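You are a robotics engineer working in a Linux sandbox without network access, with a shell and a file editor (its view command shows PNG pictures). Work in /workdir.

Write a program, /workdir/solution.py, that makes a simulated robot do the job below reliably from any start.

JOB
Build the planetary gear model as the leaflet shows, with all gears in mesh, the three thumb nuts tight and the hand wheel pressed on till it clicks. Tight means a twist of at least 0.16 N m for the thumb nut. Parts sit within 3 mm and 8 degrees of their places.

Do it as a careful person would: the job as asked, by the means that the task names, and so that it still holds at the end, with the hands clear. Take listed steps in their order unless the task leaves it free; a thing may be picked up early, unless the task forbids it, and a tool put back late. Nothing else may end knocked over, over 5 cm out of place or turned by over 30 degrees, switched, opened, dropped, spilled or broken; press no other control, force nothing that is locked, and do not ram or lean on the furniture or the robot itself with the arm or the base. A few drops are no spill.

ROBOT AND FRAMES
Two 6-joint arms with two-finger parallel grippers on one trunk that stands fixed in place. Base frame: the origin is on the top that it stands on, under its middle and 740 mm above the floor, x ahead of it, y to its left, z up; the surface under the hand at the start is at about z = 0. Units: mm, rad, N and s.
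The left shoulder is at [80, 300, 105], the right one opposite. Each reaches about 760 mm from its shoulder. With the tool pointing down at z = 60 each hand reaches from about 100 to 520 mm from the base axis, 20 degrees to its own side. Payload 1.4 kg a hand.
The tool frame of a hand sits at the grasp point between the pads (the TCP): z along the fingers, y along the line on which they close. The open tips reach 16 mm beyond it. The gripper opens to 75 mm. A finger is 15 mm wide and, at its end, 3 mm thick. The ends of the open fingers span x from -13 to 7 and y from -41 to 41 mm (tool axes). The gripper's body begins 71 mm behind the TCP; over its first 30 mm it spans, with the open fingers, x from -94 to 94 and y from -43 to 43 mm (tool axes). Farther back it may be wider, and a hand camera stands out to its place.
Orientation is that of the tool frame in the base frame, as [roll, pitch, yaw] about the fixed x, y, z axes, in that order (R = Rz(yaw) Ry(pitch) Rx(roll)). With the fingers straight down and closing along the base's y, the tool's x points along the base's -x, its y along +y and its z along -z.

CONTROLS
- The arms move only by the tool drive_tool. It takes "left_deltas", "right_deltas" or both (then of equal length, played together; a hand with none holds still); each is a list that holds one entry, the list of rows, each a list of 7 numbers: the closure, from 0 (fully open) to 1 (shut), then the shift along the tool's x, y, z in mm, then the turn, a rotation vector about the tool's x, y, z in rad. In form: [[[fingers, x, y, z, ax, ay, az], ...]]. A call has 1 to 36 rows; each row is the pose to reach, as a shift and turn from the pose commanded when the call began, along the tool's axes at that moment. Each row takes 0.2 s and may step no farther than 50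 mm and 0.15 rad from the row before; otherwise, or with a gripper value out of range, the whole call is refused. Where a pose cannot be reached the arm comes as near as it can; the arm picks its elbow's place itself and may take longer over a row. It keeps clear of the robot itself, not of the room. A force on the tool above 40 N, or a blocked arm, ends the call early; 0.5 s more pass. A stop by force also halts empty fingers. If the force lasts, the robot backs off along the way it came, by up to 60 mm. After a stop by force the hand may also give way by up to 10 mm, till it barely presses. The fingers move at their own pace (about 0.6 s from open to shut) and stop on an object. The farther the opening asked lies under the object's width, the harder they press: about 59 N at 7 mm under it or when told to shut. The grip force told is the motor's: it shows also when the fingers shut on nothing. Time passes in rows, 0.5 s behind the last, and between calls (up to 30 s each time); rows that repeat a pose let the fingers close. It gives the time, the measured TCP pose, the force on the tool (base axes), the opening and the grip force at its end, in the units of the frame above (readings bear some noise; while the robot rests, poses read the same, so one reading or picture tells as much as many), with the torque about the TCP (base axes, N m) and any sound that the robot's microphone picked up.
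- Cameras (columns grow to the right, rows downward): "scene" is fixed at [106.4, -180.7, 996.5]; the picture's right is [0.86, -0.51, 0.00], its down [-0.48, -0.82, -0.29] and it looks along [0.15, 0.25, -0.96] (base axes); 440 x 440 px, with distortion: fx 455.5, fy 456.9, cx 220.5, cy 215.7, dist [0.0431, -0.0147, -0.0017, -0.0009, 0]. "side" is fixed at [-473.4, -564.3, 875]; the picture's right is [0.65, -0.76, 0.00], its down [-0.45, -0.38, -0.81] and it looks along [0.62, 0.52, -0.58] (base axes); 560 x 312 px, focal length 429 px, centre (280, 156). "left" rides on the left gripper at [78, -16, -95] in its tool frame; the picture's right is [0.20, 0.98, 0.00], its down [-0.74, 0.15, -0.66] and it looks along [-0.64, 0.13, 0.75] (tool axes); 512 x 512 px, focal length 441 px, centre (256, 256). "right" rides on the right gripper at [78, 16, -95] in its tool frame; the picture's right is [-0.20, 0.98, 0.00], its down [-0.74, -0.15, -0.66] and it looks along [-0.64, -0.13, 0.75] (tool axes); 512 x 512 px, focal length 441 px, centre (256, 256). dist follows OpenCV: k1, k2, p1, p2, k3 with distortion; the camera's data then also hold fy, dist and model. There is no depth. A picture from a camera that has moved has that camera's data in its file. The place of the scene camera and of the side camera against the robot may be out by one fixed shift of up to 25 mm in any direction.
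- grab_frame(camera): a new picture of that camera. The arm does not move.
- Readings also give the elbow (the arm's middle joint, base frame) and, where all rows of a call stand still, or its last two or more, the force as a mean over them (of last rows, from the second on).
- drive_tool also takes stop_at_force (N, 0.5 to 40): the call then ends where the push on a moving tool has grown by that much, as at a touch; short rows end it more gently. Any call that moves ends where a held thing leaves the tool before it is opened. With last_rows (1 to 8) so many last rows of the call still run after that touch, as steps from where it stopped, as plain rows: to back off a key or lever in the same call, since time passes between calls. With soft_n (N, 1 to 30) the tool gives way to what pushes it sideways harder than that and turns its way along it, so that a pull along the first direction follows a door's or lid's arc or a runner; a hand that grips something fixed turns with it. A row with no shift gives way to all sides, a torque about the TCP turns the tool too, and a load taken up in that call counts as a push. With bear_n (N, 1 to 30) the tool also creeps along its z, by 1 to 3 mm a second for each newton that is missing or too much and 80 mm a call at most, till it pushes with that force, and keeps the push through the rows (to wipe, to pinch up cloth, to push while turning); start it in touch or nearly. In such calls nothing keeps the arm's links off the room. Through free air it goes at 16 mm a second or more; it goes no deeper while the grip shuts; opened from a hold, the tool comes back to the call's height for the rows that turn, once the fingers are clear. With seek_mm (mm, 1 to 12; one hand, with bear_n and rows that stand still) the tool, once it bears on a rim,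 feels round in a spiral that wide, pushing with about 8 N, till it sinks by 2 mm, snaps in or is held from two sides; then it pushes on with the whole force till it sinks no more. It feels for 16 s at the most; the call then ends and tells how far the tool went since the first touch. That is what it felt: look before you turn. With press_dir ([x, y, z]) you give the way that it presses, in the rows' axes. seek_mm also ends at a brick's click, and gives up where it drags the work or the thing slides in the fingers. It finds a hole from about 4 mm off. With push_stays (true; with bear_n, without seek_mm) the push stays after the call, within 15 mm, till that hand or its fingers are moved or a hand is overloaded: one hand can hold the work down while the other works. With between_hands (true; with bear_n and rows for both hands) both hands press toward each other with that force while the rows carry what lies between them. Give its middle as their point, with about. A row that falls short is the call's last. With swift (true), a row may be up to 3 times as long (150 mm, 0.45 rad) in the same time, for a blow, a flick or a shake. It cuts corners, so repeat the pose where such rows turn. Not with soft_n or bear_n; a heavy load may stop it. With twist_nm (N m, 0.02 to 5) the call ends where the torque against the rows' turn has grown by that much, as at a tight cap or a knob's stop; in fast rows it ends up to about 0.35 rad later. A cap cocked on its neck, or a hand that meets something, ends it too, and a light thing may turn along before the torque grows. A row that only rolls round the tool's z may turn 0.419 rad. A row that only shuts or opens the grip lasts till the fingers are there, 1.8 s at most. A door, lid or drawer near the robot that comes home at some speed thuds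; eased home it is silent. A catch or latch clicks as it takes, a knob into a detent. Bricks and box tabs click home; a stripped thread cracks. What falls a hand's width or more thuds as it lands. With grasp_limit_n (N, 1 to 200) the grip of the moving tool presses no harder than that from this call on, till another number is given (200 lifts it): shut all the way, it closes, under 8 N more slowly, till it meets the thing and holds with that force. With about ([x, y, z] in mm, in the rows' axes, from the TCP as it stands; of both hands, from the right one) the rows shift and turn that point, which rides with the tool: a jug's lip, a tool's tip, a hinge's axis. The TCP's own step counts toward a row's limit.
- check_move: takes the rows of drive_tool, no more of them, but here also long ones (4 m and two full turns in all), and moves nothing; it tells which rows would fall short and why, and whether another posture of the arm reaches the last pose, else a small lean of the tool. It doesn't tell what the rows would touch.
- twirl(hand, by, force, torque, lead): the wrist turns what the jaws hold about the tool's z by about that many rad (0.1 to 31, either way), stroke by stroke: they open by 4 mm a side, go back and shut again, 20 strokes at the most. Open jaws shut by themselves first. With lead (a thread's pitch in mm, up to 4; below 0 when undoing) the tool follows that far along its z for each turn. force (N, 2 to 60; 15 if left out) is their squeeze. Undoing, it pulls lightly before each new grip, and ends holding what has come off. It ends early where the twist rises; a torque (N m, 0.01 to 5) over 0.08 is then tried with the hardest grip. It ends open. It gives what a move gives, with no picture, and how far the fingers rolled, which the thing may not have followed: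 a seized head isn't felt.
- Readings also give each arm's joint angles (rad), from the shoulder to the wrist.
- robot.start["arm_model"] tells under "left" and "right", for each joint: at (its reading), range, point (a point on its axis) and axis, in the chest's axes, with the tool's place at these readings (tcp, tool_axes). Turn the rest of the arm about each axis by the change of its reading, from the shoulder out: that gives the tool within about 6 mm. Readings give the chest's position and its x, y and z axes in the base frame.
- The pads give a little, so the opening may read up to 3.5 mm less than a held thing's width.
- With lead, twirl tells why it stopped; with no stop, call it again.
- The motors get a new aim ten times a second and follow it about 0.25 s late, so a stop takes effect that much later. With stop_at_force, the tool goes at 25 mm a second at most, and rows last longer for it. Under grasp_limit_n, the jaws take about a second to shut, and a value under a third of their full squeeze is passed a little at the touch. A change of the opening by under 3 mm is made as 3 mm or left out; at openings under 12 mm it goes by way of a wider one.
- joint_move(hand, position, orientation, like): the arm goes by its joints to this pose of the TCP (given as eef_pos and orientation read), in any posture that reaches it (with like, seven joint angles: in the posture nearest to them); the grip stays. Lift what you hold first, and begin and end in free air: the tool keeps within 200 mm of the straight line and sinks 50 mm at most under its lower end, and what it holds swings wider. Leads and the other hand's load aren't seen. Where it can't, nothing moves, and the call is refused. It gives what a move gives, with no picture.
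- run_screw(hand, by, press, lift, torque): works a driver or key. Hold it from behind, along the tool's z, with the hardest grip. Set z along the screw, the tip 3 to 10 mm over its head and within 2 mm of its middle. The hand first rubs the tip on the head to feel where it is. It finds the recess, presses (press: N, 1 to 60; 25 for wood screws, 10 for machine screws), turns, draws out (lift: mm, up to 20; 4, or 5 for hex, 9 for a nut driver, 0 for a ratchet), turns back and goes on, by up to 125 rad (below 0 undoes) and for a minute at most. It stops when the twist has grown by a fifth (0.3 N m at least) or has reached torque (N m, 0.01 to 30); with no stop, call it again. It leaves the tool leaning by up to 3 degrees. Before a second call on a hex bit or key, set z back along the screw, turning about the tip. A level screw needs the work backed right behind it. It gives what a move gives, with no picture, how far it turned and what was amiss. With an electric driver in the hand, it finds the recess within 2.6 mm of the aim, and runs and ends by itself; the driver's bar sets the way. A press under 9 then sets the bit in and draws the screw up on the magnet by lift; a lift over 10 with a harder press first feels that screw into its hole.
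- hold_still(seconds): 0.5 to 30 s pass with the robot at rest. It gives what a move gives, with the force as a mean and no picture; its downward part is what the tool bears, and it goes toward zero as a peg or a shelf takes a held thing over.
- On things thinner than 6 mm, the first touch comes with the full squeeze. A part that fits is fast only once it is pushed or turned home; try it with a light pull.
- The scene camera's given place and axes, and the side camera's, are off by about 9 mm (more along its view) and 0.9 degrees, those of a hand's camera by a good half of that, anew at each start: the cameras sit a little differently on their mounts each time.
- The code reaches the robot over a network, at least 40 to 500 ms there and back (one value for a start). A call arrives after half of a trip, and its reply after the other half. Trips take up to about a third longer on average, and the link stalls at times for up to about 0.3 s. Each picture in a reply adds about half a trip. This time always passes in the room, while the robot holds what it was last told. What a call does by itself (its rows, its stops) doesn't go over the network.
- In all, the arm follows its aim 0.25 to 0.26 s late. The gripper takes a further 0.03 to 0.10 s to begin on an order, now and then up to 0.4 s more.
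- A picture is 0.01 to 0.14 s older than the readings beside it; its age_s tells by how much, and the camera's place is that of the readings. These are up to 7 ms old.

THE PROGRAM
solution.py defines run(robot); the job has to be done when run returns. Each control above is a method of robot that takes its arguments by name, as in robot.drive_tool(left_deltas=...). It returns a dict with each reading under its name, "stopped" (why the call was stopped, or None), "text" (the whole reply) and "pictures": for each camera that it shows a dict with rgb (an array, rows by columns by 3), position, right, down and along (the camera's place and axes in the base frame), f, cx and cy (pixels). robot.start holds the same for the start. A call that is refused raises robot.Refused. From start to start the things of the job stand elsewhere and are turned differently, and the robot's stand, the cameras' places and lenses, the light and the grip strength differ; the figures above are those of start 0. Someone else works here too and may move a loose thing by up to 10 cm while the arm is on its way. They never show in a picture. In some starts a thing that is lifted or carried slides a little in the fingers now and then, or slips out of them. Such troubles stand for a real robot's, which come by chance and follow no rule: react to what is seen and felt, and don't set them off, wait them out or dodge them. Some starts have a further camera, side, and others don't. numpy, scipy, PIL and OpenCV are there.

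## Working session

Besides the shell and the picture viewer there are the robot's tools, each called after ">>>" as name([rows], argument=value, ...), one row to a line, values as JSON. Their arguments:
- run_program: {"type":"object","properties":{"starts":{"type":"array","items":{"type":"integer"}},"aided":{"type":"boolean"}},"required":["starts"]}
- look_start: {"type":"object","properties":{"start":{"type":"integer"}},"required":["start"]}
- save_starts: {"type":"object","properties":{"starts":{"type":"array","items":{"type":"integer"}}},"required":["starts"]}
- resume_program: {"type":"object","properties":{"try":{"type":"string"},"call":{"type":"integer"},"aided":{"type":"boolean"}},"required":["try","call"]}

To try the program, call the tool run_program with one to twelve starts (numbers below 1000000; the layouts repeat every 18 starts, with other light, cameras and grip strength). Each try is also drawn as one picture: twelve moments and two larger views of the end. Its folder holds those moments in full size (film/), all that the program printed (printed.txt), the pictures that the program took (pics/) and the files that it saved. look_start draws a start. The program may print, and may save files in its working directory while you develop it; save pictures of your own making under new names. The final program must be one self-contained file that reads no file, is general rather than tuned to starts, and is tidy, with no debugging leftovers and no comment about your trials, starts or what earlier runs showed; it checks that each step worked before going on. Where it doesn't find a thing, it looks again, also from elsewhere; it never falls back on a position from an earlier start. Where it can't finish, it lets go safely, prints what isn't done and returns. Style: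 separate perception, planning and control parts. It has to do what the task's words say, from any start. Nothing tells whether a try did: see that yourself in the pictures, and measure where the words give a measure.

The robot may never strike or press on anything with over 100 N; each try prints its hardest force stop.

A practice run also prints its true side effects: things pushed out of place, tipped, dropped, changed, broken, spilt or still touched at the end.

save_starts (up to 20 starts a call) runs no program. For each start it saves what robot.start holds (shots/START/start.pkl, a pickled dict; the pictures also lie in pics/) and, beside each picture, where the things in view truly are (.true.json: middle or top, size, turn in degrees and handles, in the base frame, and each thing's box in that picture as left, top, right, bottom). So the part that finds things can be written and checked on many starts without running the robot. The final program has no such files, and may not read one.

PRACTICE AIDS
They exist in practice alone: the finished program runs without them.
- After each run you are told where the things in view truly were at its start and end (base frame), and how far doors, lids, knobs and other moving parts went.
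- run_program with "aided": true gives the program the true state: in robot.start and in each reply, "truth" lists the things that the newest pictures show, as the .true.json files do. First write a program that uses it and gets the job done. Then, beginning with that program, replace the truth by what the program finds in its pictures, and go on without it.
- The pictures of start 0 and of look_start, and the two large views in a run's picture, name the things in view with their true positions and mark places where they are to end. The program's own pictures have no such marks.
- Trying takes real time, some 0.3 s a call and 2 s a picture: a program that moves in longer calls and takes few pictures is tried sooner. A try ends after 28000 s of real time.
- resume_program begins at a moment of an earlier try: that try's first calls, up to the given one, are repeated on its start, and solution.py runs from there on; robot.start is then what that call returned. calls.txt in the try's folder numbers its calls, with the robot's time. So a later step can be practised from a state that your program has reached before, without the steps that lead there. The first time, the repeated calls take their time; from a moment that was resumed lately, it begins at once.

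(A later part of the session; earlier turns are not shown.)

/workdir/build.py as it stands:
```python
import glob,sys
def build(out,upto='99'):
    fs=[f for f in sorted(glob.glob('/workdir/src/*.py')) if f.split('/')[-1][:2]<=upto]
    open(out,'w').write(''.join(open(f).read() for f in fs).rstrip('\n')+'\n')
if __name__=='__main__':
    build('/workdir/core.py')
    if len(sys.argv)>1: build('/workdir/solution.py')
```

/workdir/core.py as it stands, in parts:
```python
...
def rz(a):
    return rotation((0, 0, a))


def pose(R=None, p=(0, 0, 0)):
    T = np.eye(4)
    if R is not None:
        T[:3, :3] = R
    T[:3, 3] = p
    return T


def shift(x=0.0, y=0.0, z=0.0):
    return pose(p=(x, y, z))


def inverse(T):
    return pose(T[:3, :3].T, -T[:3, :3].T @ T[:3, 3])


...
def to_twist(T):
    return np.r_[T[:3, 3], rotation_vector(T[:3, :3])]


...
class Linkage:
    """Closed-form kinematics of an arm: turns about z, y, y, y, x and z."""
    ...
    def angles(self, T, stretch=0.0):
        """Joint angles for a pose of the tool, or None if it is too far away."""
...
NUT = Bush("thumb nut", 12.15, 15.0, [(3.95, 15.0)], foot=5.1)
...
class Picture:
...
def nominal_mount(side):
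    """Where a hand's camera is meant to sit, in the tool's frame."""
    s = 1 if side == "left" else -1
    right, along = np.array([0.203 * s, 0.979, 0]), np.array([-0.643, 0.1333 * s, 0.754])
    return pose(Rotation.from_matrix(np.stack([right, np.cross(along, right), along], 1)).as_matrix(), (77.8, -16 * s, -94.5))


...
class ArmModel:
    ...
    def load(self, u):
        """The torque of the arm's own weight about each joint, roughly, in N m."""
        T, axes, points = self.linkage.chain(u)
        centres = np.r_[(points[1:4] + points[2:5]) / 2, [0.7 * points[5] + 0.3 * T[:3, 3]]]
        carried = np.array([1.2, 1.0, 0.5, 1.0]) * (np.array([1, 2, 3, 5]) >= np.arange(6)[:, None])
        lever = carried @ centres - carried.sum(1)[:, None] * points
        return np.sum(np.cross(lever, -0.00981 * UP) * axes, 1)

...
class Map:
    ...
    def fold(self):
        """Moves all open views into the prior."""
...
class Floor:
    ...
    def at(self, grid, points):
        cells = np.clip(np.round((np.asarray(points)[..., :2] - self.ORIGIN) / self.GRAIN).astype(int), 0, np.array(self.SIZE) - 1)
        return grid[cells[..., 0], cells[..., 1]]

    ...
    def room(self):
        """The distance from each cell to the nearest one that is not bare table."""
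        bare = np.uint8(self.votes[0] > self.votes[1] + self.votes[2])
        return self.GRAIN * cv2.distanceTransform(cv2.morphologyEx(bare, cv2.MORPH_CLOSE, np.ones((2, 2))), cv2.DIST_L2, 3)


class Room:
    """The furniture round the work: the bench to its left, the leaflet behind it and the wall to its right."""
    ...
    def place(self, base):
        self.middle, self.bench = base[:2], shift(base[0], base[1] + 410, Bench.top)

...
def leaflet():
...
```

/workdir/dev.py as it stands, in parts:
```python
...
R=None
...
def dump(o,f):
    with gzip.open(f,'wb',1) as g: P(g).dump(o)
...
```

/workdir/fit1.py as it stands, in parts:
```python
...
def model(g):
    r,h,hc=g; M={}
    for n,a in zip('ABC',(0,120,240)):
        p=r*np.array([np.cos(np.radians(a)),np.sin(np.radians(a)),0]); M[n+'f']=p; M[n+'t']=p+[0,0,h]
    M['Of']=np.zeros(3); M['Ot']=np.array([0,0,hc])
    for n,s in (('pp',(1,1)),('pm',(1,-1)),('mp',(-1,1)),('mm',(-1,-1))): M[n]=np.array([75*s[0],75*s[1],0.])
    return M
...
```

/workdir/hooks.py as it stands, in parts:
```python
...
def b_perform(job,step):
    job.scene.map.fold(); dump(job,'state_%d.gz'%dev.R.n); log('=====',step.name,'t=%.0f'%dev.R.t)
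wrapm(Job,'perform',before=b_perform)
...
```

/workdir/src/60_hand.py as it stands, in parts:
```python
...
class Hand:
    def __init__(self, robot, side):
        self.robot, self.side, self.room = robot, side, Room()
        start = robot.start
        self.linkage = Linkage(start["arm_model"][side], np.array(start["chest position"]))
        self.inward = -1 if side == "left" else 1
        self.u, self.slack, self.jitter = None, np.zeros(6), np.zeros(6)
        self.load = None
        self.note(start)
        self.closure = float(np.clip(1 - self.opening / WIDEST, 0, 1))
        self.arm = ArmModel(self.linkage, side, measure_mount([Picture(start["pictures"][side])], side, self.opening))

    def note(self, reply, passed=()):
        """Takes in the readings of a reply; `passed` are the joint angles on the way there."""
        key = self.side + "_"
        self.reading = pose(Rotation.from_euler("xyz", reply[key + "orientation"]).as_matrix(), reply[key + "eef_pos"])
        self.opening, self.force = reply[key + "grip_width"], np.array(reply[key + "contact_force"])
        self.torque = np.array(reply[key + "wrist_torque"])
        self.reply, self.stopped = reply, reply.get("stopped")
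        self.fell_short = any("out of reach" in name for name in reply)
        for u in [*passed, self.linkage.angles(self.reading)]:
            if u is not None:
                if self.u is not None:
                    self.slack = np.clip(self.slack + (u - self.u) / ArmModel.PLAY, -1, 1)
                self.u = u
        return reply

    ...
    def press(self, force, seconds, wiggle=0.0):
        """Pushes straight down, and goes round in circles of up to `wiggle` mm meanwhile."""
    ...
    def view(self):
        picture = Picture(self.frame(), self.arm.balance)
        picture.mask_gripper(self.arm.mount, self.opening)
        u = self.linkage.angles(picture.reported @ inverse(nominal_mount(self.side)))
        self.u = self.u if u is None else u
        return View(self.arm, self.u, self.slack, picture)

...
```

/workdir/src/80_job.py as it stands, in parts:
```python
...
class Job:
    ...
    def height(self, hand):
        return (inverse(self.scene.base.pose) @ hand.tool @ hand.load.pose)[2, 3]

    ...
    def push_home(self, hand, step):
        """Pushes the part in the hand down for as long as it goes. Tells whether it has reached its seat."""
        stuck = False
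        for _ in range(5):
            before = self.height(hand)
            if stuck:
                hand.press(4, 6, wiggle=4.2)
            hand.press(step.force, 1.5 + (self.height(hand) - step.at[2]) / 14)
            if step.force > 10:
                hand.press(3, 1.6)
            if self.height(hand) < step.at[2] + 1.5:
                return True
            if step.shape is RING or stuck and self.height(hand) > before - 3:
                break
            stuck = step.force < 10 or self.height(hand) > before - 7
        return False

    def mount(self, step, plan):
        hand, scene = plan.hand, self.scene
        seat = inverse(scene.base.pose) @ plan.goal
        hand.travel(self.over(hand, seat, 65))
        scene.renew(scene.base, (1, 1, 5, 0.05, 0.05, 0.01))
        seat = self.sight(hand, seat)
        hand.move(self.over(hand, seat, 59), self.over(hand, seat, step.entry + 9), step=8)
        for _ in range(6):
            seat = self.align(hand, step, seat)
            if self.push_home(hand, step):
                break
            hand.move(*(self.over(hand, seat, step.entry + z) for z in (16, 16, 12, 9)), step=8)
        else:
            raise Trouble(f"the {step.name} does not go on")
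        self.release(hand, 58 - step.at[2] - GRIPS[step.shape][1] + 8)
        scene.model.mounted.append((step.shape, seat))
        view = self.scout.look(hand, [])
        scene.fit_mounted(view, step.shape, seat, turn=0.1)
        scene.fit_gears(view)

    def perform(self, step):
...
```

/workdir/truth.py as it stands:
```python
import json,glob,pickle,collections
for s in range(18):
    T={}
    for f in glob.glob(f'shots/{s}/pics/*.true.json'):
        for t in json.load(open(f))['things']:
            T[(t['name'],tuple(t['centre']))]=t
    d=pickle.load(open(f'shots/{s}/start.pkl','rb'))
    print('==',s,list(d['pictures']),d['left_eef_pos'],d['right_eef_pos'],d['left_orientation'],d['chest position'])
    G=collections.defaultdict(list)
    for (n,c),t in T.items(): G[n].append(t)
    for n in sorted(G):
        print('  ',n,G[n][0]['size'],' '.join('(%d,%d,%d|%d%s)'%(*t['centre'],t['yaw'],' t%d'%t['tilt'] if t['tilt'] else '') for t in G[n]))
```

```bash
cd /workdir && cat src/30_vision.py; python3 truth.py | head -60
```

```text
# ======================================================================
# Perception: edges in pictures, and shapes fitted to them
# ======================================================================

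def sample(image, uv):
    grid = uv.reshape(uv.shape[0], -1, 2).astype(np.float32)
    return cv2.remap(image, grid, None, cv2.INTER_LINEAR, borderMode=cv2.BORDER_REPLICATE).reshape(*uv.shape[:-1], -1)


def oriented_edges(image):
    """Twelve maps of how plain an edge is, from 0 to 1; the normal of map k points at k * 15 degrees."""
    gx, gy = (cv2.Scharr(image, -1, *d, scale=1 / 32) for d in ((1, 0), (0, 1)))
    xx, xy, yy = (cv2.transform(a * b, np.full((1, 3), 1 / 3)) for a, b in ((gx, gx), (gx, gy), (gy, gy)))
    across = np.array([np.sqrt(np.maximum(c * c * xx + 2 * c * s * xy + s * s * yy, 0))
                       for c, s, _ in np.float32([ray(k * PI / 12) for k in range(12)])])
    grade = np.maximum(across - np.roll(across, 6, 0) - 0.5, 0) / (cv2.blur(image.mean(2), (3, 3)) + 25)
    return grade / (grade + 0.05)


def smeared(maps, blur):
    reach = cv2.getStructuringElement(cv2.MORPH_ELLIPSE, (2 * (blur // 2) + 1,) * 2)
    return np.array([cv2.GaussianBlur(cv2.dilate(m, reach), (0, 0), 0.6 * blur) for m in maps])


@dataclass
class Fit:
    """A shape fitted to a picture. The edges' cost of a twist x from `pose` is x'Hx - 2b'x."""
    pose: np.ndarray        # in the camera's frame
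    H: np.ndarray
    b: np.ndarray
    score: float            # how well the visible outline lies on edges, 0 to 1
    seen: float             # the share of the outline that is in view


class Picture:
    def __init__(self, frame, balance=1.0):
        self.frame, self.rgb, self.f = frame, frame["rgb"], frame["f"]
        self.centre = np.array([frame["cx"], frame["cy"]]) - 0.5
        axes = np.stack([frame["right"], frame["down"], frame["along"]], 1)
        self.reported = pose(Rotation.from_matrix(axes).as_matrix(), frame["position"])
        self.clear = np.ones(self.rgb.shape[:2], bool)
        self.rebalance(balance)

    def rebalance(self, balance):
        self.image = cv2.GaussianBlur(np.float32(self.rgb * balance), (0, 0), 0.6)
        self.gx = cv2.Scharr(self.image, -1, 1, 0, scale=1 / 32)
        self.gy = cv2.Scharr(self.image, -1, 0, 1, scale=1 / 32)
        self.light = cv2.GaussianBlur(self.image.mean(2), (0, 0), 2)
        self.maps = {}

    def project(self, points):
        return self.centre + self.f * points[..., :2] / np.maximum(points[..., 2:], 1)

    def mask_gripper(self, mount, opening):
        pieces = [[(x, y, z) for x in (8, -60) for y in (-60, 60) for z in (-64, -85)]]
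        for side in (1, -1):
            pieces += [on_finger(p, side, opening) for p in (FINGER[1:6], np.r_[FINGER[[0, 1, 5, 6, 7]], FINGER_ROOT])]
        mask = np.zeros(self.clear.shape, np.uint8)
        for piece in pieces:
            cv2.fillConvexPoly(mask, cv2.convexHull(np.round(self.project(apply(inverse(mount), piece))).astype(np.int32)), 1)
        self.clear = cv2.dilate(mask, np.ones((7, 7), np.uint8)) == 0

    def shows(self, uv):
        size = np.array(self.clear.shape[::-1])
        at = np.clip(np.round(uv), 0, size - 1).astype(int)
        return ((at > 1) & (at < size - 2)).all(-1) & self.clear[at[..., 1], at[..., 0]]

    def trace(self, T, edges):
        """Edges as points in the camera's frame, their pixels and their normals in the picture."""
        points = apply(T, edges[:, :3])
        uv = self.project(points)
        t = self.project(points + 0.1 * edges[:, 3:] @ T[:3, :3].T) - uv
        return points, uv, t[:, ::-1] * (-1, 1) / (norm(t, axis=1)[:, None] + 1e-9)

    def contrast(self, uv, normal, along=(0.0,), dark=False):
        """Strength of the edges with these normals at these pixels: raw, and graded from 0 to 1.

        With `dark`, only edges count whose darker side is the one the normal points to."""
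        tangent = normal[..., ::-1] * (-1, 1)
        gx, gy = (np.mean([sample(g, uv + k * tangent) for k in along], 0) for g in (self.gx, self.gy))
        across, aslant = (np.sqrt(np.mean((gx * d[..., :1] + gy * d[..., 1:]) ** 2, -1)) for d in (normal, tangent))
        grade = np.maximum(across - aslant - 0.4, 0) / (sample(self.light, uv)[..., 0] + 25)
        if dark:
            grade *= np.sum(gx * normal[..., :1] + gy * normal[..., 1:], -1) < 0
        return across, grade / (grade + 0.04) * self.shows(uv)

    def nearest_edges(self, uv, normal, reach, dark):
        """For each pixel, the offset along its normal to the likeliest edge, and that edge's grade."""
        steps = np.arange(-reach - 0.5, reach + 0.51, 0.5)
        raw, grade = self.contrast(uv[:, None] + steps[:, None] * normal[:, None], normal[:, None], (-1, 0, 1), dark)
        a, b, c = raw[:, :-2], raw[:, 1:-1], raw[:, 2:]
        grade = grade[:, 1:-1] * ((b >= a) & (b > c))
        offset = steps[1:-1] + np.clip(0.25 * (a - c) / np.minimum(a - 2 * b + c, -1e-6), -0.5, 0.5)
        best = np.arange(len(uv)), np.argmax(grade * np.exp(-(offset / reach) ** 2), 1)
        return offset[best], grade[best]

    def visible(self, shape, T, others=(), spacing=3.0, slop=1.0):
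        """The edges of a shape at T that should be in view, and their share of its outline."""
        eye = inverse(T)[:3, 3]
        edges = shape.outline(eye, spacing * norm(eye) / self.f)
        points = apply(T, edges[:, :3])
        keep = self.shows(self.project(points)) & (points[:, 2] > 20)
        for other, place in others:
            back = inverse(place)
            keep &= ~other.hides(apply(back, points), back[:3, 3], slop)
        return edges[keep], keep.mean() if len(keep) else 0.0

    def sensitivity(self, T, edges, points, normal):
        """How far each edge moves along its normal, in pixels, for a twist of the shape."""
        g = self.f / points[:, 2:] * np.c_[normal, -np.sum(normal * points[:, :2], 1) / points[:, 2]] @ T[:3, :3]
        return np.c_[g, np.cross(edges[:, :3], g)]

    def edge_maps(self, blur):
        if blur not in self.maps:
            self.maps[blur] = smeared(self.edge_maps(0), blur) if blur else oriented_edges(self.image) * self.clear
        return self.maps[blur]

    def search(self, shape, T, covariance, others=(), count=400):
        """The pose near T at which a shape meets most edges, found by a shrinking random search."""
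        edges = self.visible(shape, T, others)[0]
        if len(edges) < 6:
            return T
        edges = edges[np.linspace(0, len(edges) - 1, min(len(edges), 140)).astype(int)]
        points, _, normal = self.trace(T, edges)
        J = self.sensitivity(T, edges, points, normal)
        stiffness, prior = J.T @ J / len(J), np.linalg.inv(covariance)
        spread = np.sqrt(np.trace(stiffness @ covariance))
        facing = np.round(bearing_of(normal.T) * 12 / PI).astype(int) % 12
        random = np.random.default_rng(0)
        x = random.standard_normal((3 * count, 6)) @ np.linalg.cholesky(covariance).T
        for blur in [b for b in (6, 6, 4, 4) if b < 0.6 * spread] + [2, 2, 1, 1]:
            turned = np.einsum("kij,nj->kni", Rotation.from_rotvec(x[:, 3:]).as_matrix(), edges[:, :3], optimize=True)
            at = np.clip(np.round(self.project(apply(T, turned + x[:, None, :3]))), 0, self.clear.shape[0] - 1).astype(int)
            score = self.edge_maps(blur)[facing, at[..., 1], at[..., 0]].mean(1) - 0.003 * np.sum(x @ prior * x, 1)
            best = x[np.argsort(-score)[:count // 16]]
            stride = np.linalg.cholesky(np.linalg.inv(stiffness / (0.4 * blur) ** 2 + 4 * prior))
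            x = np.r_[best, np.repeat(best, 16, 0) + random.standard_normal((16 * len(best), 6)) @ stride.T]
        return T @ from_twist(best[0])

    def fit(self, shape, T, prior, reaches=(4, 3, 2, 2), others=(), mean=None):
        """Fits a shape's pose to the edges near it; `prior` is the information about `mean`, in the shape's frame."""
        mean = T if mean is None else mean
        for reach in reaches:
            edges, seen = self.visible(shape, T, others)
            if len(edges) < 6:
                return Fit(T, np.zeros((6, 6)), np.zeros(6), 0.0, 0.0)
            points, uv, normal = self.trace(T, edges)
            offset, grade = self.nearest_edges(uv, normal, reach, shape.dark)
            J = self.sensitivity(T, edges, points, normal)
            x, away, scale = np.zeros(6), to_twist(inverse(mean) @ T), max(0.6, 0.3 * reach)
            for _ in range(4):
                weight = grade / (1 + ((offset - J @ x) / scale) ** 2) ** 2 / scale ** 2
                H, b = J.T @ (J * weight[:, None]), J.T @ (weight * offset)
                x = np.linalg.solve(H + prior, b - prior @ away)
            T = T @ from_twist(x)
        return Fit(T, H, b - H @ x, np.mean(grade * np.exp(-0.5 * ((offset - J @ x) / 0.8) ** 2)), seen)


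def nominal_mount(side):
    """Where a hand's camera is meant to sit, in the tool's frame."""
    s = 1 if side == "left" else -1
    right, along = np.array([0.203 * s, 0.979, 0]), np.array([-0.643, 0.1333 * s, 0.754])
    return pose(Rotation.from_matrix(np.stack([right, np.cross(along, right), along], 1)).as_matrix(), (77.8, -16 * s, -94.5))


def measure_mount(pictures, side, opening):
    """Where the camera really sits, from the outline of the dark fingers in its pictures."""
    picture = Picture({**pictures[0].frame, "rgb": np.mean([p.rgb for p in pictures], 0)})
    fingers, nominal = Fingers(opening), inverse(nominal_mount(side))
    steps = np.arange(-50.0, 51, 2)
    shifts = np.array(list(itertools.product(steps, steps)))
    light = np.log(picture.image.mean(2) + 15)
    back = adjoint(nominal)
    prior = back.T @ information(5, 5, 5, 0.006, 0.006, 0.006) @ back
    fits = []
    for depth in (-8, 0, 8):
        T = shift(z=depth) @ nominal
        _, uv, normal = picture.trace(T, picture.visible(fingers, T, spacing=8)[0])
        outside, inside = (sample(light, uv[:, None] + shifts + k * normal[:, None]) for k in (-5, 5))
        T = shift(*shifts[np.tanh(2 * (outside - inside)).mean(0).argmax()] * 130 / picture.f) @ T
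        fits.append(picture.fit(fingers, T, prior, (10, 7, 5, 4, 3, 2, 2), mean=nominal))
    return inverse(max(fits, key=lambda f: f.score).pose)


class Ground:
    """A picture laid flat on a level plane, to search it for the faces of parts."""
    RANGE = 480.0

    def __init__(self, picture, camera, z, grain):
        self.z, self.grain = z, grain
        corners = np.array([(u, v, 1.0) for u in (-0.58, 0.58) for v in (-0.58, 0, 0.58)]) @ camera[:3, :3].T
        corners *= ((camera[2, 3] - z) / np.maximum(-corners[:, 2], 0.05))[:, None]
        corners = camera[:2, 3] + corners[:, :2] * np.minimum(1, self.RANGE / norm(corners, axis=1))[:, None]
        self.origin = corners.min(0) - 30
        x, y = np.meshgrid(*(np.arange(a, b, grain) for a, b in zip(self.origin, corners.max(0) + 30)))
        points = apply(inverse(camera), np.dstack([x, y, z + 0 * x]))
        uv = picture.project(points)
        self.shown = (picture.shows(uv) & (points[..., 2] > 20) & (norm(points, axis=2) < self.RANGE)).astype(np.float32)
        self.rgb = sample(cv2.GaussianBlur(picture.image, (0, 0), 0.6 * grain), uv)
        self.grades = oriented_edges(self.rgb) * self.shown

    def total(self, maps, offsets):
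        """The mean of these maps, each read at its offset from every cell."""
        cells = np.round(offsets / self.grain).astype(int)
        h, w = self.shown.shape
        out = np.zeros((h, w), np.float32)
        for source, (i, j) in zip(maps, cells):
            if abs(i) < w and abs(j) < h:
                out[max(-j, 0):h - max(j, 0), max(-i, 0):w - max(i, 0)] += source[max(j, 0):h + min(j, 0), max(i, 0):w + min(i, 0)]
        return out / len(cells)

    def search(self, edges, spots, colour, turns, blur, least, count):
        """Poses of the best matches to a face that has these edges, and this colour at these spots."""
        grades = smeared(self.grades, blur)
        colour = np.float32(colour(self.rgb)) * self.shown
        scores = []
        for turn in turns:
            R = rz(turn).T
            facing = np.round((bearing_of(edges[:, 3:].T) + turn + PI / 2) * 12 / PI).astype(int) % 12
            at = (edges[:, :3] @ R)[:, :2]
            if turn == turns[0] or len(turns) > 4:
                shown = np.maximum(self.total([self.shown] * len(at), at), 0.65)
                tint = self.total([colour] * len(spots), (spots @ R)[:, :2]) / shown
            scores.append(self.total([grades[k] for k in facing], at) / shown * np.minimum(tint, 1))
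        best, which = np.max(scores, 0), np.argmax(scores, 0)
        found = []
        while len(found) < count and best.max() > least:
            j, i = np.unravel_index(best.argmax(), best.shape)
            found.append(pose(rz(turns[which[j, i]]), (*(self.origin + self.grain * np.array([i, j])), self.z)))
            cv2.circle(best, (int(i), int(j)), int(min(np.abs(edges[:, :2]).max(), 30) / self.grain) + 1, 0, -1)
        return found


def ramp(x, low, high):
    return np.clip((x - low) / (high - low), 0, 1)


def find_base(picture, camera, base, loose, others=()):
    """The best fit of the base anywhere in a picture, or None. `loose` allows for an uncalibrated camera."""
    ground = Ground(picture, camera, base.levels[0], 3.0)
    bright = np.percentile(ground.rgb.max(2)[ground.shown > 0], 75)

    def slate(rgb):
        return ramp(rgb.max(2) / bright, 1.0, 0.72) * ramp(rgb.min(2) / (rgb.max(2) + 8), 0.5, 0.65)

    square = repeated(line((75, -70, 0), (75, 70, 0), 16), 4)
    spots = np.r_[square[::2, :3] * 0.8, square[1::3, :3] * 0.5]
    prior = information(12, 12, 12, 0.05, 0.05, 0.06) if loose else information(8, 8, 2, 0.01, 0.01, 0.06)
    fits = []
    for T in ground.search(square, spots, slate, np.arange(0, PI / 2, PI / 36), 3 if loose else 2, 0.1, 2):
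        for k in range(4):
            start = inverse(camera) @ T @ pose(rz(k * PI / 2))
            start = picture.search(base, start, np.linalg.inv(prior), others)
            fits.append(picture.fit(base, start, prior, (5, 4, 3, 2, 2), others))
    best = max(fits, key=lambda f: f.score * min(f.seen, 0.6), default=None)
    return best if best and best.score > 0.45 and best.seen > 0.55 else None


def red(rgb):
    return ramp(rgb[..., 1] / (rgb[..., 0] + 1), 0.66, 0.45) * ramp(rgb[..., 0], 20, 40)


def yellow(rgb):
    return ramp((rgb[..., 1] - rgb[..., 2]) / (rgb[..., 0] + 10), 0.27, 0.42)


def white(rgb):
    return ramp(rgb[..., 2] / (rgb[..., 0] + 1), 0.55, 0.72) * ramp(rgb.min(-1), 50, 90)


def black(rgb):
    return ramp(rgb.max(-1), 85, 45)


def blue(rgb):
    return ramp(rgb[..., 2] / (rgb[..., 0] + 10), 1.25, 1.7)


def brass(rgb):
    return np.maximum(yellow(rgb), ramp(rgb[..., 0], 130, 200) * ramp(rgb[..., 2] / (rgb[..., 0] + 1), 1.02, 0.92))


def any_colour(rgb):
    return np.ones(rgb.shape[:-1])


# For each part, the large ones first: the colour of its face, the radius of a circle there
# that has this colour, and the height at which to look for the face.
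LOOKS = {RING: (blue, 62.0, 26), BRIDGE: (any_colour, 13.0, 26), WHEEL: (red, 14.0, 26), SUN: (red, 12.0, 12),
         PLANET: (yellow, 11.0, 12), BEARING: (red, 7.7, 20), NUT: (brass, 8.0, 20), SPACER: (white, 6.8, 12),
         SLEEVE: (black, 3.0, 20)}


def face_height(shape):
    return shape.face or shape.height


def colour_match(picture, shape, T):
    """How well a shape at T (in the camera's frame) has its colour, from 0 to 1."""
    colour, radius, _ = LOOKS[shape]
    spots = arc(radius, face_height(shape), radius / 4)
    if shape in (NUT, SLEEVE):
        colour = yellow if shape is NUT else black
        spots = arc(shape.radius, (shape.foot + shape.height) / 2, 1.0, bearing_of(inverse(T)[:3, 3]), 1.8)
    uv = picture.project(apply(T, spots[:, :3]))
    uv = uv[picture.shows(uv)]
    return float(colour(sample(picture.image, uv[None])).mean()) if len(uv) else 0.5


def steepness(T):
    """The sine of the angle at which the camera looks down on the face of a shape at T."""
    return inverse(T)[2, 3] / norm(T[:3, 3])


def fit_shape(picture, shape, T, covariance, others=(), shaded=False):
    """Fits a shape that is believed to be at T, with this covariance. Colours count unless it is in the hand's shade."""
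    covariance = np.array(covariance)
    if not shape.period:
        covariance[5] = covariance[:, 5] = 0
        covariance[5, 5] = 1e-8
    start = picture.search(shape, T, covariance, others)
    fit = picture.fit(shape, start, np.linalg.inv(covariance), (3, 2, 2), others, T)
    if steepness(fit.pose) < 0.25 or shape in LOOKS and not shaded and colour_match(picture, shape, fit.pose) < 0.4:
        fit.score *= 0.5
    return fit


def detect(picture, camera, shapes, wanted, others=()):
    """Finds parts of these shapes that `others` do not account for, at poses for which `wanted` holds."""
    grounds, found, others = {}, [], list(others)
    for shape in (s for s in LOOKS if s in shapes):
        colour, radius, z = LOOKS[shape]
        grain = 2.0 if shape.radius > 21 else 1.25
        if (z, grain) not in grounds:
            grounds[z, grain] = Ground(picture, camera, z, grain)
        edges = shape.edges(1000 * UP, 1.0)
        edges = edges[np.abs(edges[:, 2] - face_height(shape) + 0.7) < 0.8]
        edges = edges[np.linspace(0, len(edges) - 1, 48).astype(int)]
        turns = np.arange(0, shape.period, PI / 24) if shape.period else [0.0]
        for T in grounds[z, grain].search(edges, arc(radius, 0, radius / 2)[:, :3], colour, turns, 2, 0.2, 7):
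            T = T @ shift(z=-face_height(shape))
            start = inverse(camera) @ T
            if not wanted(shape, T) or picture.visible(shape, start, others, slop=2.5)[1] < 0.5:
                continue
            sight = (T[:3, 3] - camera[:3, 3]) @ T[:3, :3] / (camera[2, 3] - z)
            covariance = np.diag([1.5, 1.5, 1.0, 0.015, 0.015, 0.1]) ** 2 + np.pad(25 * np.outer(sight, sight), (0, 3))
            fit = fit_shape(picture, shape, start, covariance, others)
            if fit.score < 0.66:
                leaning = fit_shape(picture, shape, start, covariance + np.diag([2, 2, 2, 0.2, 0.2, 0]) ** 2, others)
                fit = leaning if leaning.score > fit.score + 0.08 else fit
            if fit.score > 0.5 and fit.seen > 0.6 and wanted(shape, camera @ fit.pose):
                found.append((shape, fit))
                others.append((shape, fit.pose))
    return found

== 0 ['scene', 'right', 'left', 'side'] [399.6, 297.1, 121.0] [398.6, -298.2, 131.4] [-3.137, 0.007, -3.138] [0.2, -0.0, 105.0]
   gear bridge [84.0, 73.0, 6.0] (425,307,23|-90)
   gear spacer [18.0, 18.0, 8.0] (280,-5,10|-90) (280,-65,10|-90) (280,-125,10|-90) (280,-185,10|-90)
   pillar sleeve [13.0, 13.0, 18.0] (396,-5,15|-90) (396,-65,15|-90) (396,-125,15|-90)
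   planet bearing [22.0, 22.0, 7.0] (338,-5,18|-90) (338,-65,18|-90) (338,-125,18|-90)
   planet gear [41.0, 41.0, 12.0] (292,421,12|-90) (292,349,12|-90)
   ring gear [132.0, 132.0, 20.0] (420,443,16|-90)
   slate gear base [150.0, 150.0, 76.0] (330,148,38|-83)
   sun gear [41.0, 41.0, 46.0] (220,368,26|-123 t9)
== 1 ['scene', 'right', 'left', 'side'] [398.8, 297.1, 131.4] [399.1, -297.7, 130.8] [-3.137, 0.005, -3.14] [0.0, 0.0, 104.9]
   gear spacer [18.0, 18.0, 8.0] (280,-105,10|-90) (280,-165,10|-90) (280,-225,10|-90) (203,-327,4|108)
   pillar sleeve [13.0, 13.0, 18.0] (396,-105,15|-90) (396,-165,15|-90) (396,-225,15|-90)
   planet bearing [22.0, 22.0, 7.0] (338,-105,18|-90) (338,-165,18|-90) (338,-225,18|-90)
   planet gear [41.0, 41.0, 12.0] (292,393,12|-90) (292,321,12|-90) (341,237,12|166)
   ring gear [132.0, 132.0, 20.0] (420,343,16|-90)
   slate gear base [150.0, 150.0, 76.0] (321,35,38|-86)
   sun gear [41.0, 41.0, 46.0] (137,191,23|41)
== 2 ['scene', 'right', 'left', 'side'] [399.2, 296.9, 128.0] [400.2, -297.9, 130.8] [-3.136, 0.005, -3.138] [0.0, -0.0, 105.0]
   gear spacer [18.0, 18.0, 8.0] (280,-105,10|-90) (280,-165,10|-90) (280,-225,10|-90) (194,-216,4|109)
   pillar sleeve [13.0, 13.0, 18.0] (347,-371,9|65) (396,-165,15|-90) (396,-225,15|-90)
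   planet bearing [22.0, 22.0, 7.0] (338,-105,18|-90) (338,-165,18|-90) (338,-225,18|-90)
   planet gear [41.0, 41.0, 12.0] (292,393,12|-90) (292,321,12|-90) (361,232,12|88)
   ring gear [132.0, 132.0, 20.0] (423,374,16|125)
   slate gear base [150.0, 150.0, 76.0] (333,55,38|-89)
   sun gear [41.0, 41.0, 46.0] (163,220,23|-45)
== 3 ['scene', 'right', 'left', 'side'] [399.6, 297.2, 120.8] [399.1, -297.1, 131.0] [-3.136, 0.009, -3.136] [-0.0, 0.1, 105.0]
   gear bridge [84.0, 73.0, 6.0] (425,207,23|-90)
   gear spacer [18.0, 18.0, 8.0] (280,-105,10|-90) (280,-165,10|-90) (280,-225,10|-90) (255,-327,10|-40)
   pillar sleeve [13.0, 13.0, 18.0] (396,-105,15|-90) (396,-165,15|-90) (396,-225,15|-90)
   planet bearing [22.0, 22.0, 7.0] (338,-105,18|-90) (338,-165,18|-90) (338,-225,18|-90)
   planet gear [41.0, 41.0, 12.0] (292,321,12|-90) (369,234,12|-106)
   ring gear [132.0, 132.0, 20.0] (420,343,16|-90)
   slate gear base [150.0, 150.0, 76.0] (315,44,38|-80)
   sun gear [41.0, 41.0, 46.0] (197,223,23|90)
== 4 ['scene', 'right', 'left', 'side'] [399.1, 297.5, 132.0] [399.2, -297.3, 130.9] [-3.135, 0.007, -3.138] [0.1, 0.1, 104.9]
   gear spacer [18.0, 18.0, 8.0] (369,-339,4|-24) (280,-165,10|-90) (280,-225,10|-90) (283,-341,4|-131)
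   pillar sleeve [13.0, 13.0, 18.0] (396,-105,15|-90) (396,-165,15|-90) (396,-225,15|-90)
   planet bearing [22.0, 22.0, 7.0] (338,-105,18|-90) (338,-165,18|-90) (338,-225,18|-90)
   planet gear [41.0, 41.0, 12.0] (292,393,12|-90) (292,321,12|-90) (292,249,12|-90)
   ring gear [132.0, 132.0, 20.0] (420,343,16|-90)
   slate gear base [150.0, 150.0, 76.0] (314,42,38|-85)
   sun gear [41.0, 41.0, 46.0] (156,243,23|20)
== 5 ['scene', 'right', 'left', 'side'] [397.3, 296.9, 132.7] [400.0, -297.5, 130.9] [-3.136, -0.004, -3.138] [0.1, -0.1, 105.1]
   gear spacer [18.0, 18.0, 8.0] (280,-105,10|-90) (280,-165,10|-90) (280,-225,10|-90) (280,-285,10|-90)
   pillar sleeve [13.0, 13.0, 18.0] (396,-105,15|-90) (396,-165,15|-90) (396,-225,15|-90)
   planet bearing [22.0, 22.0, 7.0] (338,-105,18|-90) (338,-165,18|-90) (338,-225,18|-90)
   planet gear [41.0, 41.0, 12.0] (292,393,12|-90) (292,321,12|-90) (292,249,12|-90)
   ring gear [132.0, 132.0, 20.0] (420,343,16|-90)
   slate gear base [150.0, 150.0, 76.0] (324,37,38|-90)
   sun gear [41.0, 41.0, 46.0] (151,302,23|6)
== 6 ['scene', 'right', 'left', 'side'] [397.9, 297.2, 134.5] [398.4, -297.1, 130.9] [-3.135, 0.004, -3.139] [0.1, 0.0, 104.8]
   gear spacer [18.0, 18.0, 8.0] (280,-105,10|-90) (280,-165,10|-90) (280,-225,10|-90) (205,-337,4|-47)
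   pillar sleeve [13.0, 13.0, 18.0] (396,-105,15|-90) (396,-165,15|-90) (396,-225,15|-90)
   planet bearing [22.0, 22.0, 7.0] (338,-105,18|-90) (338,-165,18|-90) (338,-225,18|-90)
   planet gear [41.0, 41.0, 12.0] (292,393,12|-90) (292,321,12|-90) (292,249,12|-90)
   ring gear [132.0, 132.0, 20.0] (420,343,16|-90)
   slate gear base [150.0, 150.0, 76.0] (320,42,38|-91)
   sun gear [41.0, 41.0, 46.0] (197,293,23|-19)
== 7 ['scene', 'right', 'left', 'side'] [398.9, 297.2, 131.6] [399.5, -297.9, 130.7] [-3.136, 0.005, -3.138] [-0.1, -0.0, 104.8]
   gear spacer [18.0, 18.0, 8.0] (286,-227,10|63) (230,-65,10|-90) (230,-125,10|-90) (242,-227,10|-168)Exception ignored on flushing sys.stdout:
BrokenPipeError: [Errno 32] Broken pipe
```

```bash
cd /workdir && cat > an1.py <<'E'
import pickle,glob,sys
from core import *
np.set_printoptions(precision=2,suppress=True,linewidth=200)
fs=sorted(glob.glob('runs/004_start13/snap*_cal.pkl'))
print(len(fs))
st=pickle.load(open('shots/13/start.pkl','rb'))
for f in fs[:60]:
    d=pickle.load(open(f,'rb')); side=d['side']; r=d['read']
    L=Linkage(st['arm_model'][side],np.array(st['chest position']))
    T=pose(Rotation.from_euler('xyz',r[side+'_orientation']).as_matrix(),r[side+'_eef_pos'])
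    P=Picture(d['pic']).reported@inverse(nominal_mount(side))
    ja=np.array(r[side+'_joint angles'])
    u=L.angles(T)
    print(side,T[:3,3],'world',(P-T)[:3,3],'tool',to_twist(inverse(T)@P)[:3],to_twist(inverse(T)@P)[3:]*1e3)
E
python3 an1.py
```

```text
56
left [276.6  28.9 152.4] world [ 0.67 -1.03  0.26] tool [ 0.34 -1.18 -0.25] [-2.09  1.27  0.42]
left [232.   62.6 176.5] world [ 0.39 -0.82 -0.05] tool [-0.56 -0.67  0.24] [ 0.49 -0.03 -0.33]
left [311.5  72.4 134.4] world [ 0.8  -0.48  0.32] tool [-0.5   0.79 -0.31] [ 0.19  0.18 -0.71]
left [282.3 162.4 201. ] world [ 0.64 -0.26 -0.22] tool [-0.08  0.66  0.29] [0.04 1.21 0.95]
left [305.3  86.  155.2] world [ 0.63 -0.68  0.09] tool [ 0.13  0.91 -0.09] [-0.88 -0.07  0.6 ]
left [267.1 120.6 168. ] world [ 0.47 -0.52 -0.45] tool [-0.53  0.15  0.63] [ 0.28 -0.89  0.19]
left [295.1  58.4 138.6] world [ 0.63 -0.72  0.02] tool [-0.95 -0.14 -0.01] [-0.4   0.13 -0.51]
left [313.9  80.4 130.5] world [ 0.7  -0.18 -0.02] tool [0.18 0.7  0.07] [-0.92  0.37  0.13]
left [310.3  74.6 152.9] world [ 0.86 -0.64 -0.15] tool [0.06 1.07 0.15] [-0.53 -0.35  0.51]
left [217.2  93.3 183.2] world [ 0.22 -0.74 -0.06] tool [-0.69 -0.3   0.17] [ 0.2   0.21 -0.39]
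left [331.1  49.9 138.7] world [ 0.62 -0.51 -0.21] tool [-0.1   0.79  0.22] [-0.06 -0.52  0.04]
left [272.3 101.9 139.9] world [ 0.67 -0.57  0.2 ] tool [-0.87  0.23  0.07] [ 0.87  0.63 -0.05]
left [295.7  94.3 123.3] world [ 0.51 -0.65  0.13] tool [-0.6   0.57 -0.13] [-0.53 -0.48 -0.47]
left [326.9  61.6 124.9] world [ 0.57 -0.71  0.04] tool [-0.89  0.19  0.1 ] [-0.92 -0.39  0.45]
left [310.6  63.2 121.9] world [ 0.7  -0.98 -0.02] tool [-0.44 -1.12  0.02] [ 0.44 -0.28  1.19]
left [232.9  53.  170.6] world [ 0.23 -0.18 -0.09] tool [-0.04 -0.25  0.18] [ 2.01  0.58 -1.32]
left [308.6  44.2 150. ] world [ 0.67 -0.27  0.05] tool [-0.39 -0.61 -0.04] [-0.3   0.49 -0.61]
left [203.5  57.  175.1] world [ 0.58 -0.7   0.1 ] tool [-0.28 -0.86  0.17] [ 0.05 -0.15 -0.51]
left [299.   33.6 139.3] world [ 0.73 -1.11 -0.07] tool [ 0.18 -1.31  0.08] [ 0.77  0.13 -0.74]
left [280.7  44.9 123.9] world [ 0.43 -0.72 -0.08] tool [-0.34 -0.7   0.33] [0.95 0.76 0.75]
left [300.8  30.6 144.5] world [ 0.66 -1.01 -0.6 ] tool [ 0.16 -1.19  0.62] [-0.9   2.1  -0.73]
left [271.1  31.3 140.1] world [ 1.09 -0.63 -0.06] tool [-0.08 -1.18  0.44] [-0.09 -1.18 -1.74]
left [282.8  71.8 131.6] world [ 0.64 -0.47 -0.12] tool [-0.76 -0.23  0.13] [ 0.79 -0.43 -0.31]
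left [270.4 122.7 142. ] world [ 0.36 -0.71 -0.25] tool [-0.68 -0.15  0.44] [ 1.23  0.83 -0.6 ]
left [311.3  53.3 144.1] world [ 0.71 -0.91 -0.16] tool [-0.6  -0.98  0.17] [ 0.67 -0.14  0.58]
left [154.2 119.7 219.9] world [ 0.67 -0.44 -0.02] tool [-0.72  0.19  0.3 ] [ 0.37 -0.47 -0.28]
left [274.7  54.4 144.9] world [ 0.74 -0.99 -0.02] tool [-0.87 -0.88  0.03] [ 0.84  0.05 -0.51]
left [280.8  60.9 155.6] world [ 0.76 -0.8   0.05] tool [-0.47 -0.99  0.07] [-0.21  0.75 -0.85]
right [292.9  38.3 119.6] world [-0.58  0.41  0.6 ] tool [ 0.71  0.05 -0.6 ] [ 1.2   0.57 -1.24]
right [231.  -88.1 224.9] world [-0.8   0.16  0.02] tool [ 0.39  0.71 -0.02] [ 0.74 -0.42 -0.07]
right [293.2  43.1 120.2] world [-0.66  0.74  0.25] tool [ 0.95  0.27 -0.25] [ 0.24  1.13 -1.16]
right [261.   54.6 128. ] world [-0.38  0.78  0.45] tool [ 0.23  0.76 -0.57] [-1.1   0.2   0.15]
right [306.9  40.5 124.4] world [-0.51  0.68  0.25] tool [ 0.84 -0.04 -0.26] [-0.35 -0.71  0.61]
right [280.   21.6 122.1] world [-0.63  0.45 -0.02] tool [ 0.72  0.25 -0.07] [-0.02 -0.39 -1.05]
right [284.3  59.  118.3] world [-0.21  0.35  0.31] tool [ 0.37  0.17 -0.31] [-0.54 -1.01 -0.73]
right [235.4 -25.9 210.9] world [-0.67  0.14  0.15] tool [ 0.48  0.46 -0.2 ] [ 1.09  0.97 -0.22]
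right [292.   56.3 119.3] world [-0.6   0.49 -0.  ] tool [ 0.77 -0.09  0.  ] [-0.23 -1.1  -0.67]
right [242.4  71.6 158.4] world [-0.75  0.38 -0.  ] tool [ 0.8  -0.13 -0.2 ] [ 0.02 -0.01 -1.36]
right [294.6  37.5 126.4] world [-0.42  0.59  0.13] tool [ 0.71  0.17 -0.13] [ 0.62 -0.47 -0.45]
right [233.   27.9 208.5] world [-0.27  0.21  0.68] tool [ 0.24  0.3  -0.66] [-1.49 -0.42  0.27]
right [288.1  37.5 122.8] world [-0.74  0.59  0.23] tool [ 0.92  0.21 -0.24] [-0.21  1.18 -0.83]
right [260.9  46.2 135.9] world [-0.62  0.45  0.15] tool [ 0.35  0.67 -0.2 ] [ 0.55  0.76 -0.84]
right [316.2  38.4 120.1] world [-0.52  0.41  0.34] tool [ 0.65 -0.1  -0.35] [0.48 0.78 0.62]
right [286.5  -8.1 157.3] world [-0.78  0.21  0.16] tool [ 0.69  0.43 -0.13] [-0.74  0.53 -0.1 ]
right [292.6  49.2 127. ] world [-0.61  0.38  0.12] tool [ 0.7  -0.19 -0.11] [ 0.72  0.41 -0.68]
right [279.9  69.4 142.9] world [-0.67  0.66  0.15] tool [ 0.86 -0.05 -0.42] [-0.04  1.35 -1.09]
right [295.2  47.7 119.3] world [-0.75  0.46  0.46] tool [ 0.82 -0.28 -0.46] [-0.16  0.38  0.46]
right [283.1  15.7 135.9] world [-0.74  0.34  0.3 ] tool [ 0.55  0.61 -0.28] [-0.03 -0.43 -0.37]
right [314.5  42.5 120.3] world [-0.38  0.51  0.36] tool [ 0.64 -0.01 -0.36] [ 0.23 -0.4  -1.21]
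right [238.8 -20.7 189.2] world [-1.02  0.04  0.22] tool [ 0.82  0.53 -0.35] [ 0.53 -0.9  -0.23]
right [305.   44.1 121.4] world [-0.47  0.43  0.28] tool [ 0.64  0.04 -0.28] [0.65 1.16 1.05]
right [279.9  40.5 134.1] world [-0.92  0.33  0.22] tool [ 0.75  0.62 -0.22] [-0.55  1.44  0.96]
right [266.1  57.5 121.4] world [-0.69  0.36  0.38] tool [ 0.78  0.09 -0.37] [ 0.96 -0.21 -0.57]
right [297.1  94.3 127.5] world [-0.74  0.47  0.17] tool [ 0.81 -0.04 -0.38] [-1.23  0.94 -0.39]
right [302.   40.5 121.7] world [-0.51  0.45  0.24] tool [ 0.68 -0.05 -0.25] [ 0.49 -1.25 -0.1 ]
right [311.9  29.3 144.1] world [-0.66  0.55 -0.04] tool [0.43 0.75 0.08] [0.33 1.44 0.44]
```

```bash
cd /workdir && cat > an1.py <<'E'
import pickle,glob,sys
from core import *
np.set_printoptions(precision=2,suppress=True,linewidth=200)
fs=sorted(glob.glob('runs/004_start13/snap*_cal.pkl'))
st=pickle.load(open('shots/13/start.pkl','rb'))
for S in ('left','right'):
  A=[];B=[];J=[];D=[]
  for f in fs:
    d=pickle.load(open(f,'rb')); side=d['side']; r=d['read']
    if side!=S: continue
    L=Linkage(st['arm_model'][side],np.array(st['chest position']))
    T=pose(Rotation.from_euler('xyz',r[side+'_orientation']).as_matrix(),r[side+'_eef_pos'])
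    P=Picture(d['pic']).reported@inverse(nominal_mount(side))
    J.append(np.array(r[side+'_joint angles'])[[0,1,3,4,5,6]]); A.append(T); B.append(P); D.append((P-T)[:3,3])
  J=np.array(J); D=np.array(D); bias=D.mean(0); print(S,bias,D.std(0))
  for name,U in (('read',[L.angles(T) for T in A]),('read+b',[L.angles(shift(*bias)@T) for T in A]),('pic',[L.angles(T) for T in B])):
    U=np.array(U); s=np.sign([np.corrcoef(U[:,k],J[:,k])[0,1] for k in range(6)])
    E=U-s*J; print(name,E.mean(0)*1e3,E.std(0)*1e3)
print(d['pic'].keys(), d['pic']['position'], d['pic']['right'])
print(r['text'])
E
python3 an1.py
```

```text
left [ 0.62 -0.66 -0.05] [0.18 0.25 0.19]
read [   -0.02 -1570.53  -240.51 -1330.42 -1570.89    -0.19] [0.72 0.81 1.24 1.06 0.84 0.87]
read+b [    0.04 -1566.99  -244.5  -1330.03 -1570.93    -0.25] [0.95 0.79 1.7  1.52 0.85 1.13]
pic [    0.17 -1567.11  -244.44 -1330.08 -1571.22    -0.23] [0.94 0.96 2.16 1.62 0.66 0.85]
right [-0.62  0.43  0.23] [0.18 0.18 0.17]
read [   -0.01 -1570.42  -241.27 -1329.7   1570.9     -0.14] [0.7  1.07 1.5  1.11 1.   0.99]
read+b [    1.93 -1570.42  -242.21 -1328.73  1570.65    -2.06] [0.67 1.14 1.69 1.33 0.99 1.  ]
pic [    1.88 -1570.12  -242.77 -1328.34  1570.76    -1.67] [0.65 1.15 1.4  0.83 0.68 0.76]
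dict_keys(['position', 'right', 'down', 'along', 'f', 'cx', 'cy', 'age_s', 'rgb']) [226.8   1.7 229.6] [-0.17  0.97  0.15]
time: 228.9
left_eef_pos: [299.7, 300.0, 124.6]
left_orientation: [-3.142, 0.011, 3.14]
left_contact_force: [0.3, 0.3, -0.5]
left_wrist_torque: [0.01, -0.01, 0.0]
left_grip_width: 75.0
left_gripper_force: 0.1
left_joint angles: [0.0, 0.035, 0.0, 1.791, 1.307, 1.571, -0.003]
left_elbow: [89.2, 300.1, 369.0]
right_eef_pos: [311.9, 29.3, 144.1]
right_orientation: [3.014, 0.124, -2.776]
right_contact_force: [0.9, 1.5, 0.1]
right_wrist_torque: [-0.01, 0.02, -0.02]
right_grip_width: 75.0
right_gripper_force: 0.1
right_joint angles: [0.846, 0.593, 0.0, 0.967, 1.412, 1.515, 0.478]
right_elbow: [171.0, -174.0, 324.2]
right joints allow a turn about the tool's z of: [1.571, -2.618]
chest position: [0.0, -0.0, 104.9]
chest axes: [[1.0, 0.0, 0.0], [0.0, 1.0, 0.0], [0.0, 0.0, 1.0]]
```

```bash
cd /workdir && python3 - <<'E'
import re
p='src/60_hand.py'; s=open(p).read()
s=s.replace("""        self.load = None
        self.note(start)
""","""        self.load, self.offsets = None, [np.zeros(3)]
        self.note(start)
""")
s=s.replace("""        self.reading = pose(Rotation.from_euler("xyz", reply[key + "orientation"]).as_matrix(), reply[key + "eef_pos"])
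""","""        self.told = np.array(reply[key + "eef_pos"])
        self.reading = pose(Rotation.from_euler("xyz", reply[key + "orientation"]).as_matrix(), self.told + np.median(self.offsets, 0))
""")
s=s.replace("""        u = self.linkage.angles(picture.reported @ inverse(nominal_mount(self.side)))
        self.u = self.u if u is None else u
""","""        reading = picture.reported @ inverse(nominal_mount(self.side))
        self.offsets = self.offsets[-8:] + [reading[:3, 3] - self.told]
        u = self.linkage.angles(reading)
        if u is not None:
            self.u, self.reading = u, reading
""")
open(p,'w').write(s)
p='src/80_job.py'; s=open(p).read()
a=s.index("        stuck = False\n        for _ in range(5):"); b=s.index("    def mount(")
s=s[:a]+'''        for _ in range(5):
            before = self.height(hand)
            hand.press(step.force, 1.5 + (before - step.at[2]) / min(14, 1.3 * step.force))
            if step.force > 10:
                hand.press(3, 1.6)
            if self.height(hand) < step.at[2] + 1.5:
                return True
            if self.height(hand) > before - 3 or step.force < 10 and self.height(hand) > step.entry - 8:
                break
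        return False

'''+s[b:]
open(p,'w').write(s)
E
cat > exp.py <<'E'
from dev import *
import hooks
def patch(job):
    sc=job.scene
    if not hasattr(sc,'room'):
        sc.room=Room(); sc.room.place(sc.base.position); sc.room.bench=pose(rz(-.02),(339,443,117)); sc.room.doubt=3
    for h in job.hands:
        h.room=sc.room
        if not hasattr(h,'offsets'):
            h.offsets=[np.zeros(3)]; h.note(h.robot.hold_still(seconds=.5)); h.view(); h.offsets=h.offsets[1:]
def run(job):
    patch(job)
    job.steps=leaflet()[len(job.scene.model.mounted):]
    while job.steps[0].shape is not NUT:
        job.perform(job.steps[0]); job.steps.pop(0)
    job.scene.map.fold(); dump(job,'state_%d.gz'%dev.R.n)
E
python3 build.py; ls runs | tail -4; echo /workdir/runs/023_start5/state_439.gz > resume.txt; ls runs/023*/
```

```text
021_start5
022_start5
023_start5
024_start5
calls.txt
film
film.png
log.txt
ov
pics
printed.txt
solution.py
state_380.gz
state_439.gz
```

>>> resume_program(try="023_start5", call=439)

```text
start 5: the program ran to its end; ended at 704 s after 115 calls; force stops 0; side effects: none; picture: runs/025_start5/film.png
truly, at the start (base frame, mm): slate gear base middle [324.0, 37.0, 38.0], turned -90.0 degrees; gear spacer middle [280.0, -105.0, 10.0], turned -90.0 degrees; gear spacer middle [280.0, -165.0, 10.0], turned -90.0 degrees; gear spacer middle [280.0, -225.0, 10.0], turned -90.0 degrees; gear spacer middle [280.0, -285.0, 10.0], turned -90.0 degrees; planet bearing middle [338.0, -105.0, 18.0], turned -90.0 degrees; planet gear middle [292.0, 393.0, 12.0], turned -90.0 degrees; pillar sleeve middle [396.0, -105.0, 15.0], turned -90.0 degrees; planet bearing middle [338.0, -165.0, 18.0], turned -90.0 degrees; planet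 gear middle [292.0, 321.0, 12.0], turned -90.0 degrees; pillar sleeve middle [396.0, -165.0, 15.0], turned -90.0 degrees; planet bearing middle [338.0, -225.0, 18.0], turned -90.0 degrees; planet gear middle [292.0, 249.0, 12.0], turned -90.0 degrees; pillar sleeve middle [396.0, -225.0, 15.0], turned -90.0 degrees; sun gear middle [151.0, 302.0, 23.0], turned 6.0 degrees; ring gear middle [420.0, 343.0, 16.0], turned -90.0 degrees
truly, at the end (base frame, mm): slate gear base middle [324.0, 37.0, 38.0], turned -90.0 degrees; planet bearing middle [306.0, 6.0, 36.0], turned -46.0 degrees; planet gear middle [306.0, 6.0, 39.0], turned 14.0 degrees; pillar sleeve middle [306.0, 6.0, 49.0], turned -45.0 degrees; planet bearing middle [306.0, 69.0, 36.0], turned -61.0 degrees; planet gear middle [305.0, 68.0, 39.0], turned -168.0 degrees; pillar sleeve middle [305.0, 69.0, 49.0], turned -45.0 degrees; planet gear middle [360.0, 38.0, 39.0], turned -107.0 degrees; pillar sleeve middle [360.0, 38.0, 49.0], turned -45.0 degrees; sun gear middle [323.0, 38.0, 56.0], turned 34.0 degrees; ring gear middle [324.0, 37.0, 35.0], turned -150.0 degrees; gear bridge middle [333.0, 38.0, 61.0], turned -90.0 degrees; thumb nut middle [456.0, -105.0, 13.0], turned -90.0 degrees; thumb nut middle [490.0, -341.0, 8.0], turned -159.0 degrees; thumb nut middle [456.0, -225.0, 13.0], turned -90.0 degrees; hand wheel middle [420.0, -287.0, 25.0], turned -90.0 degrees
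[439] resumed /workdir/runs/023_start5/state_439.gz
Traceback (most recent call last):
  File "/workdir/hooks.py", line 35, in run
    with open('log.txt','w') as f, contextlib.redirect_stdout(f): exp.run(JOB)
                                                                  ~~~~~~~^^^^^
  File "/workdir/exp.py", line 16, in run
    job.scene.map.fold(); dump(job,'state_%d.gz'%dev.R.n)
                                                 ^^^
NameError: name 'dev' is not defined
```

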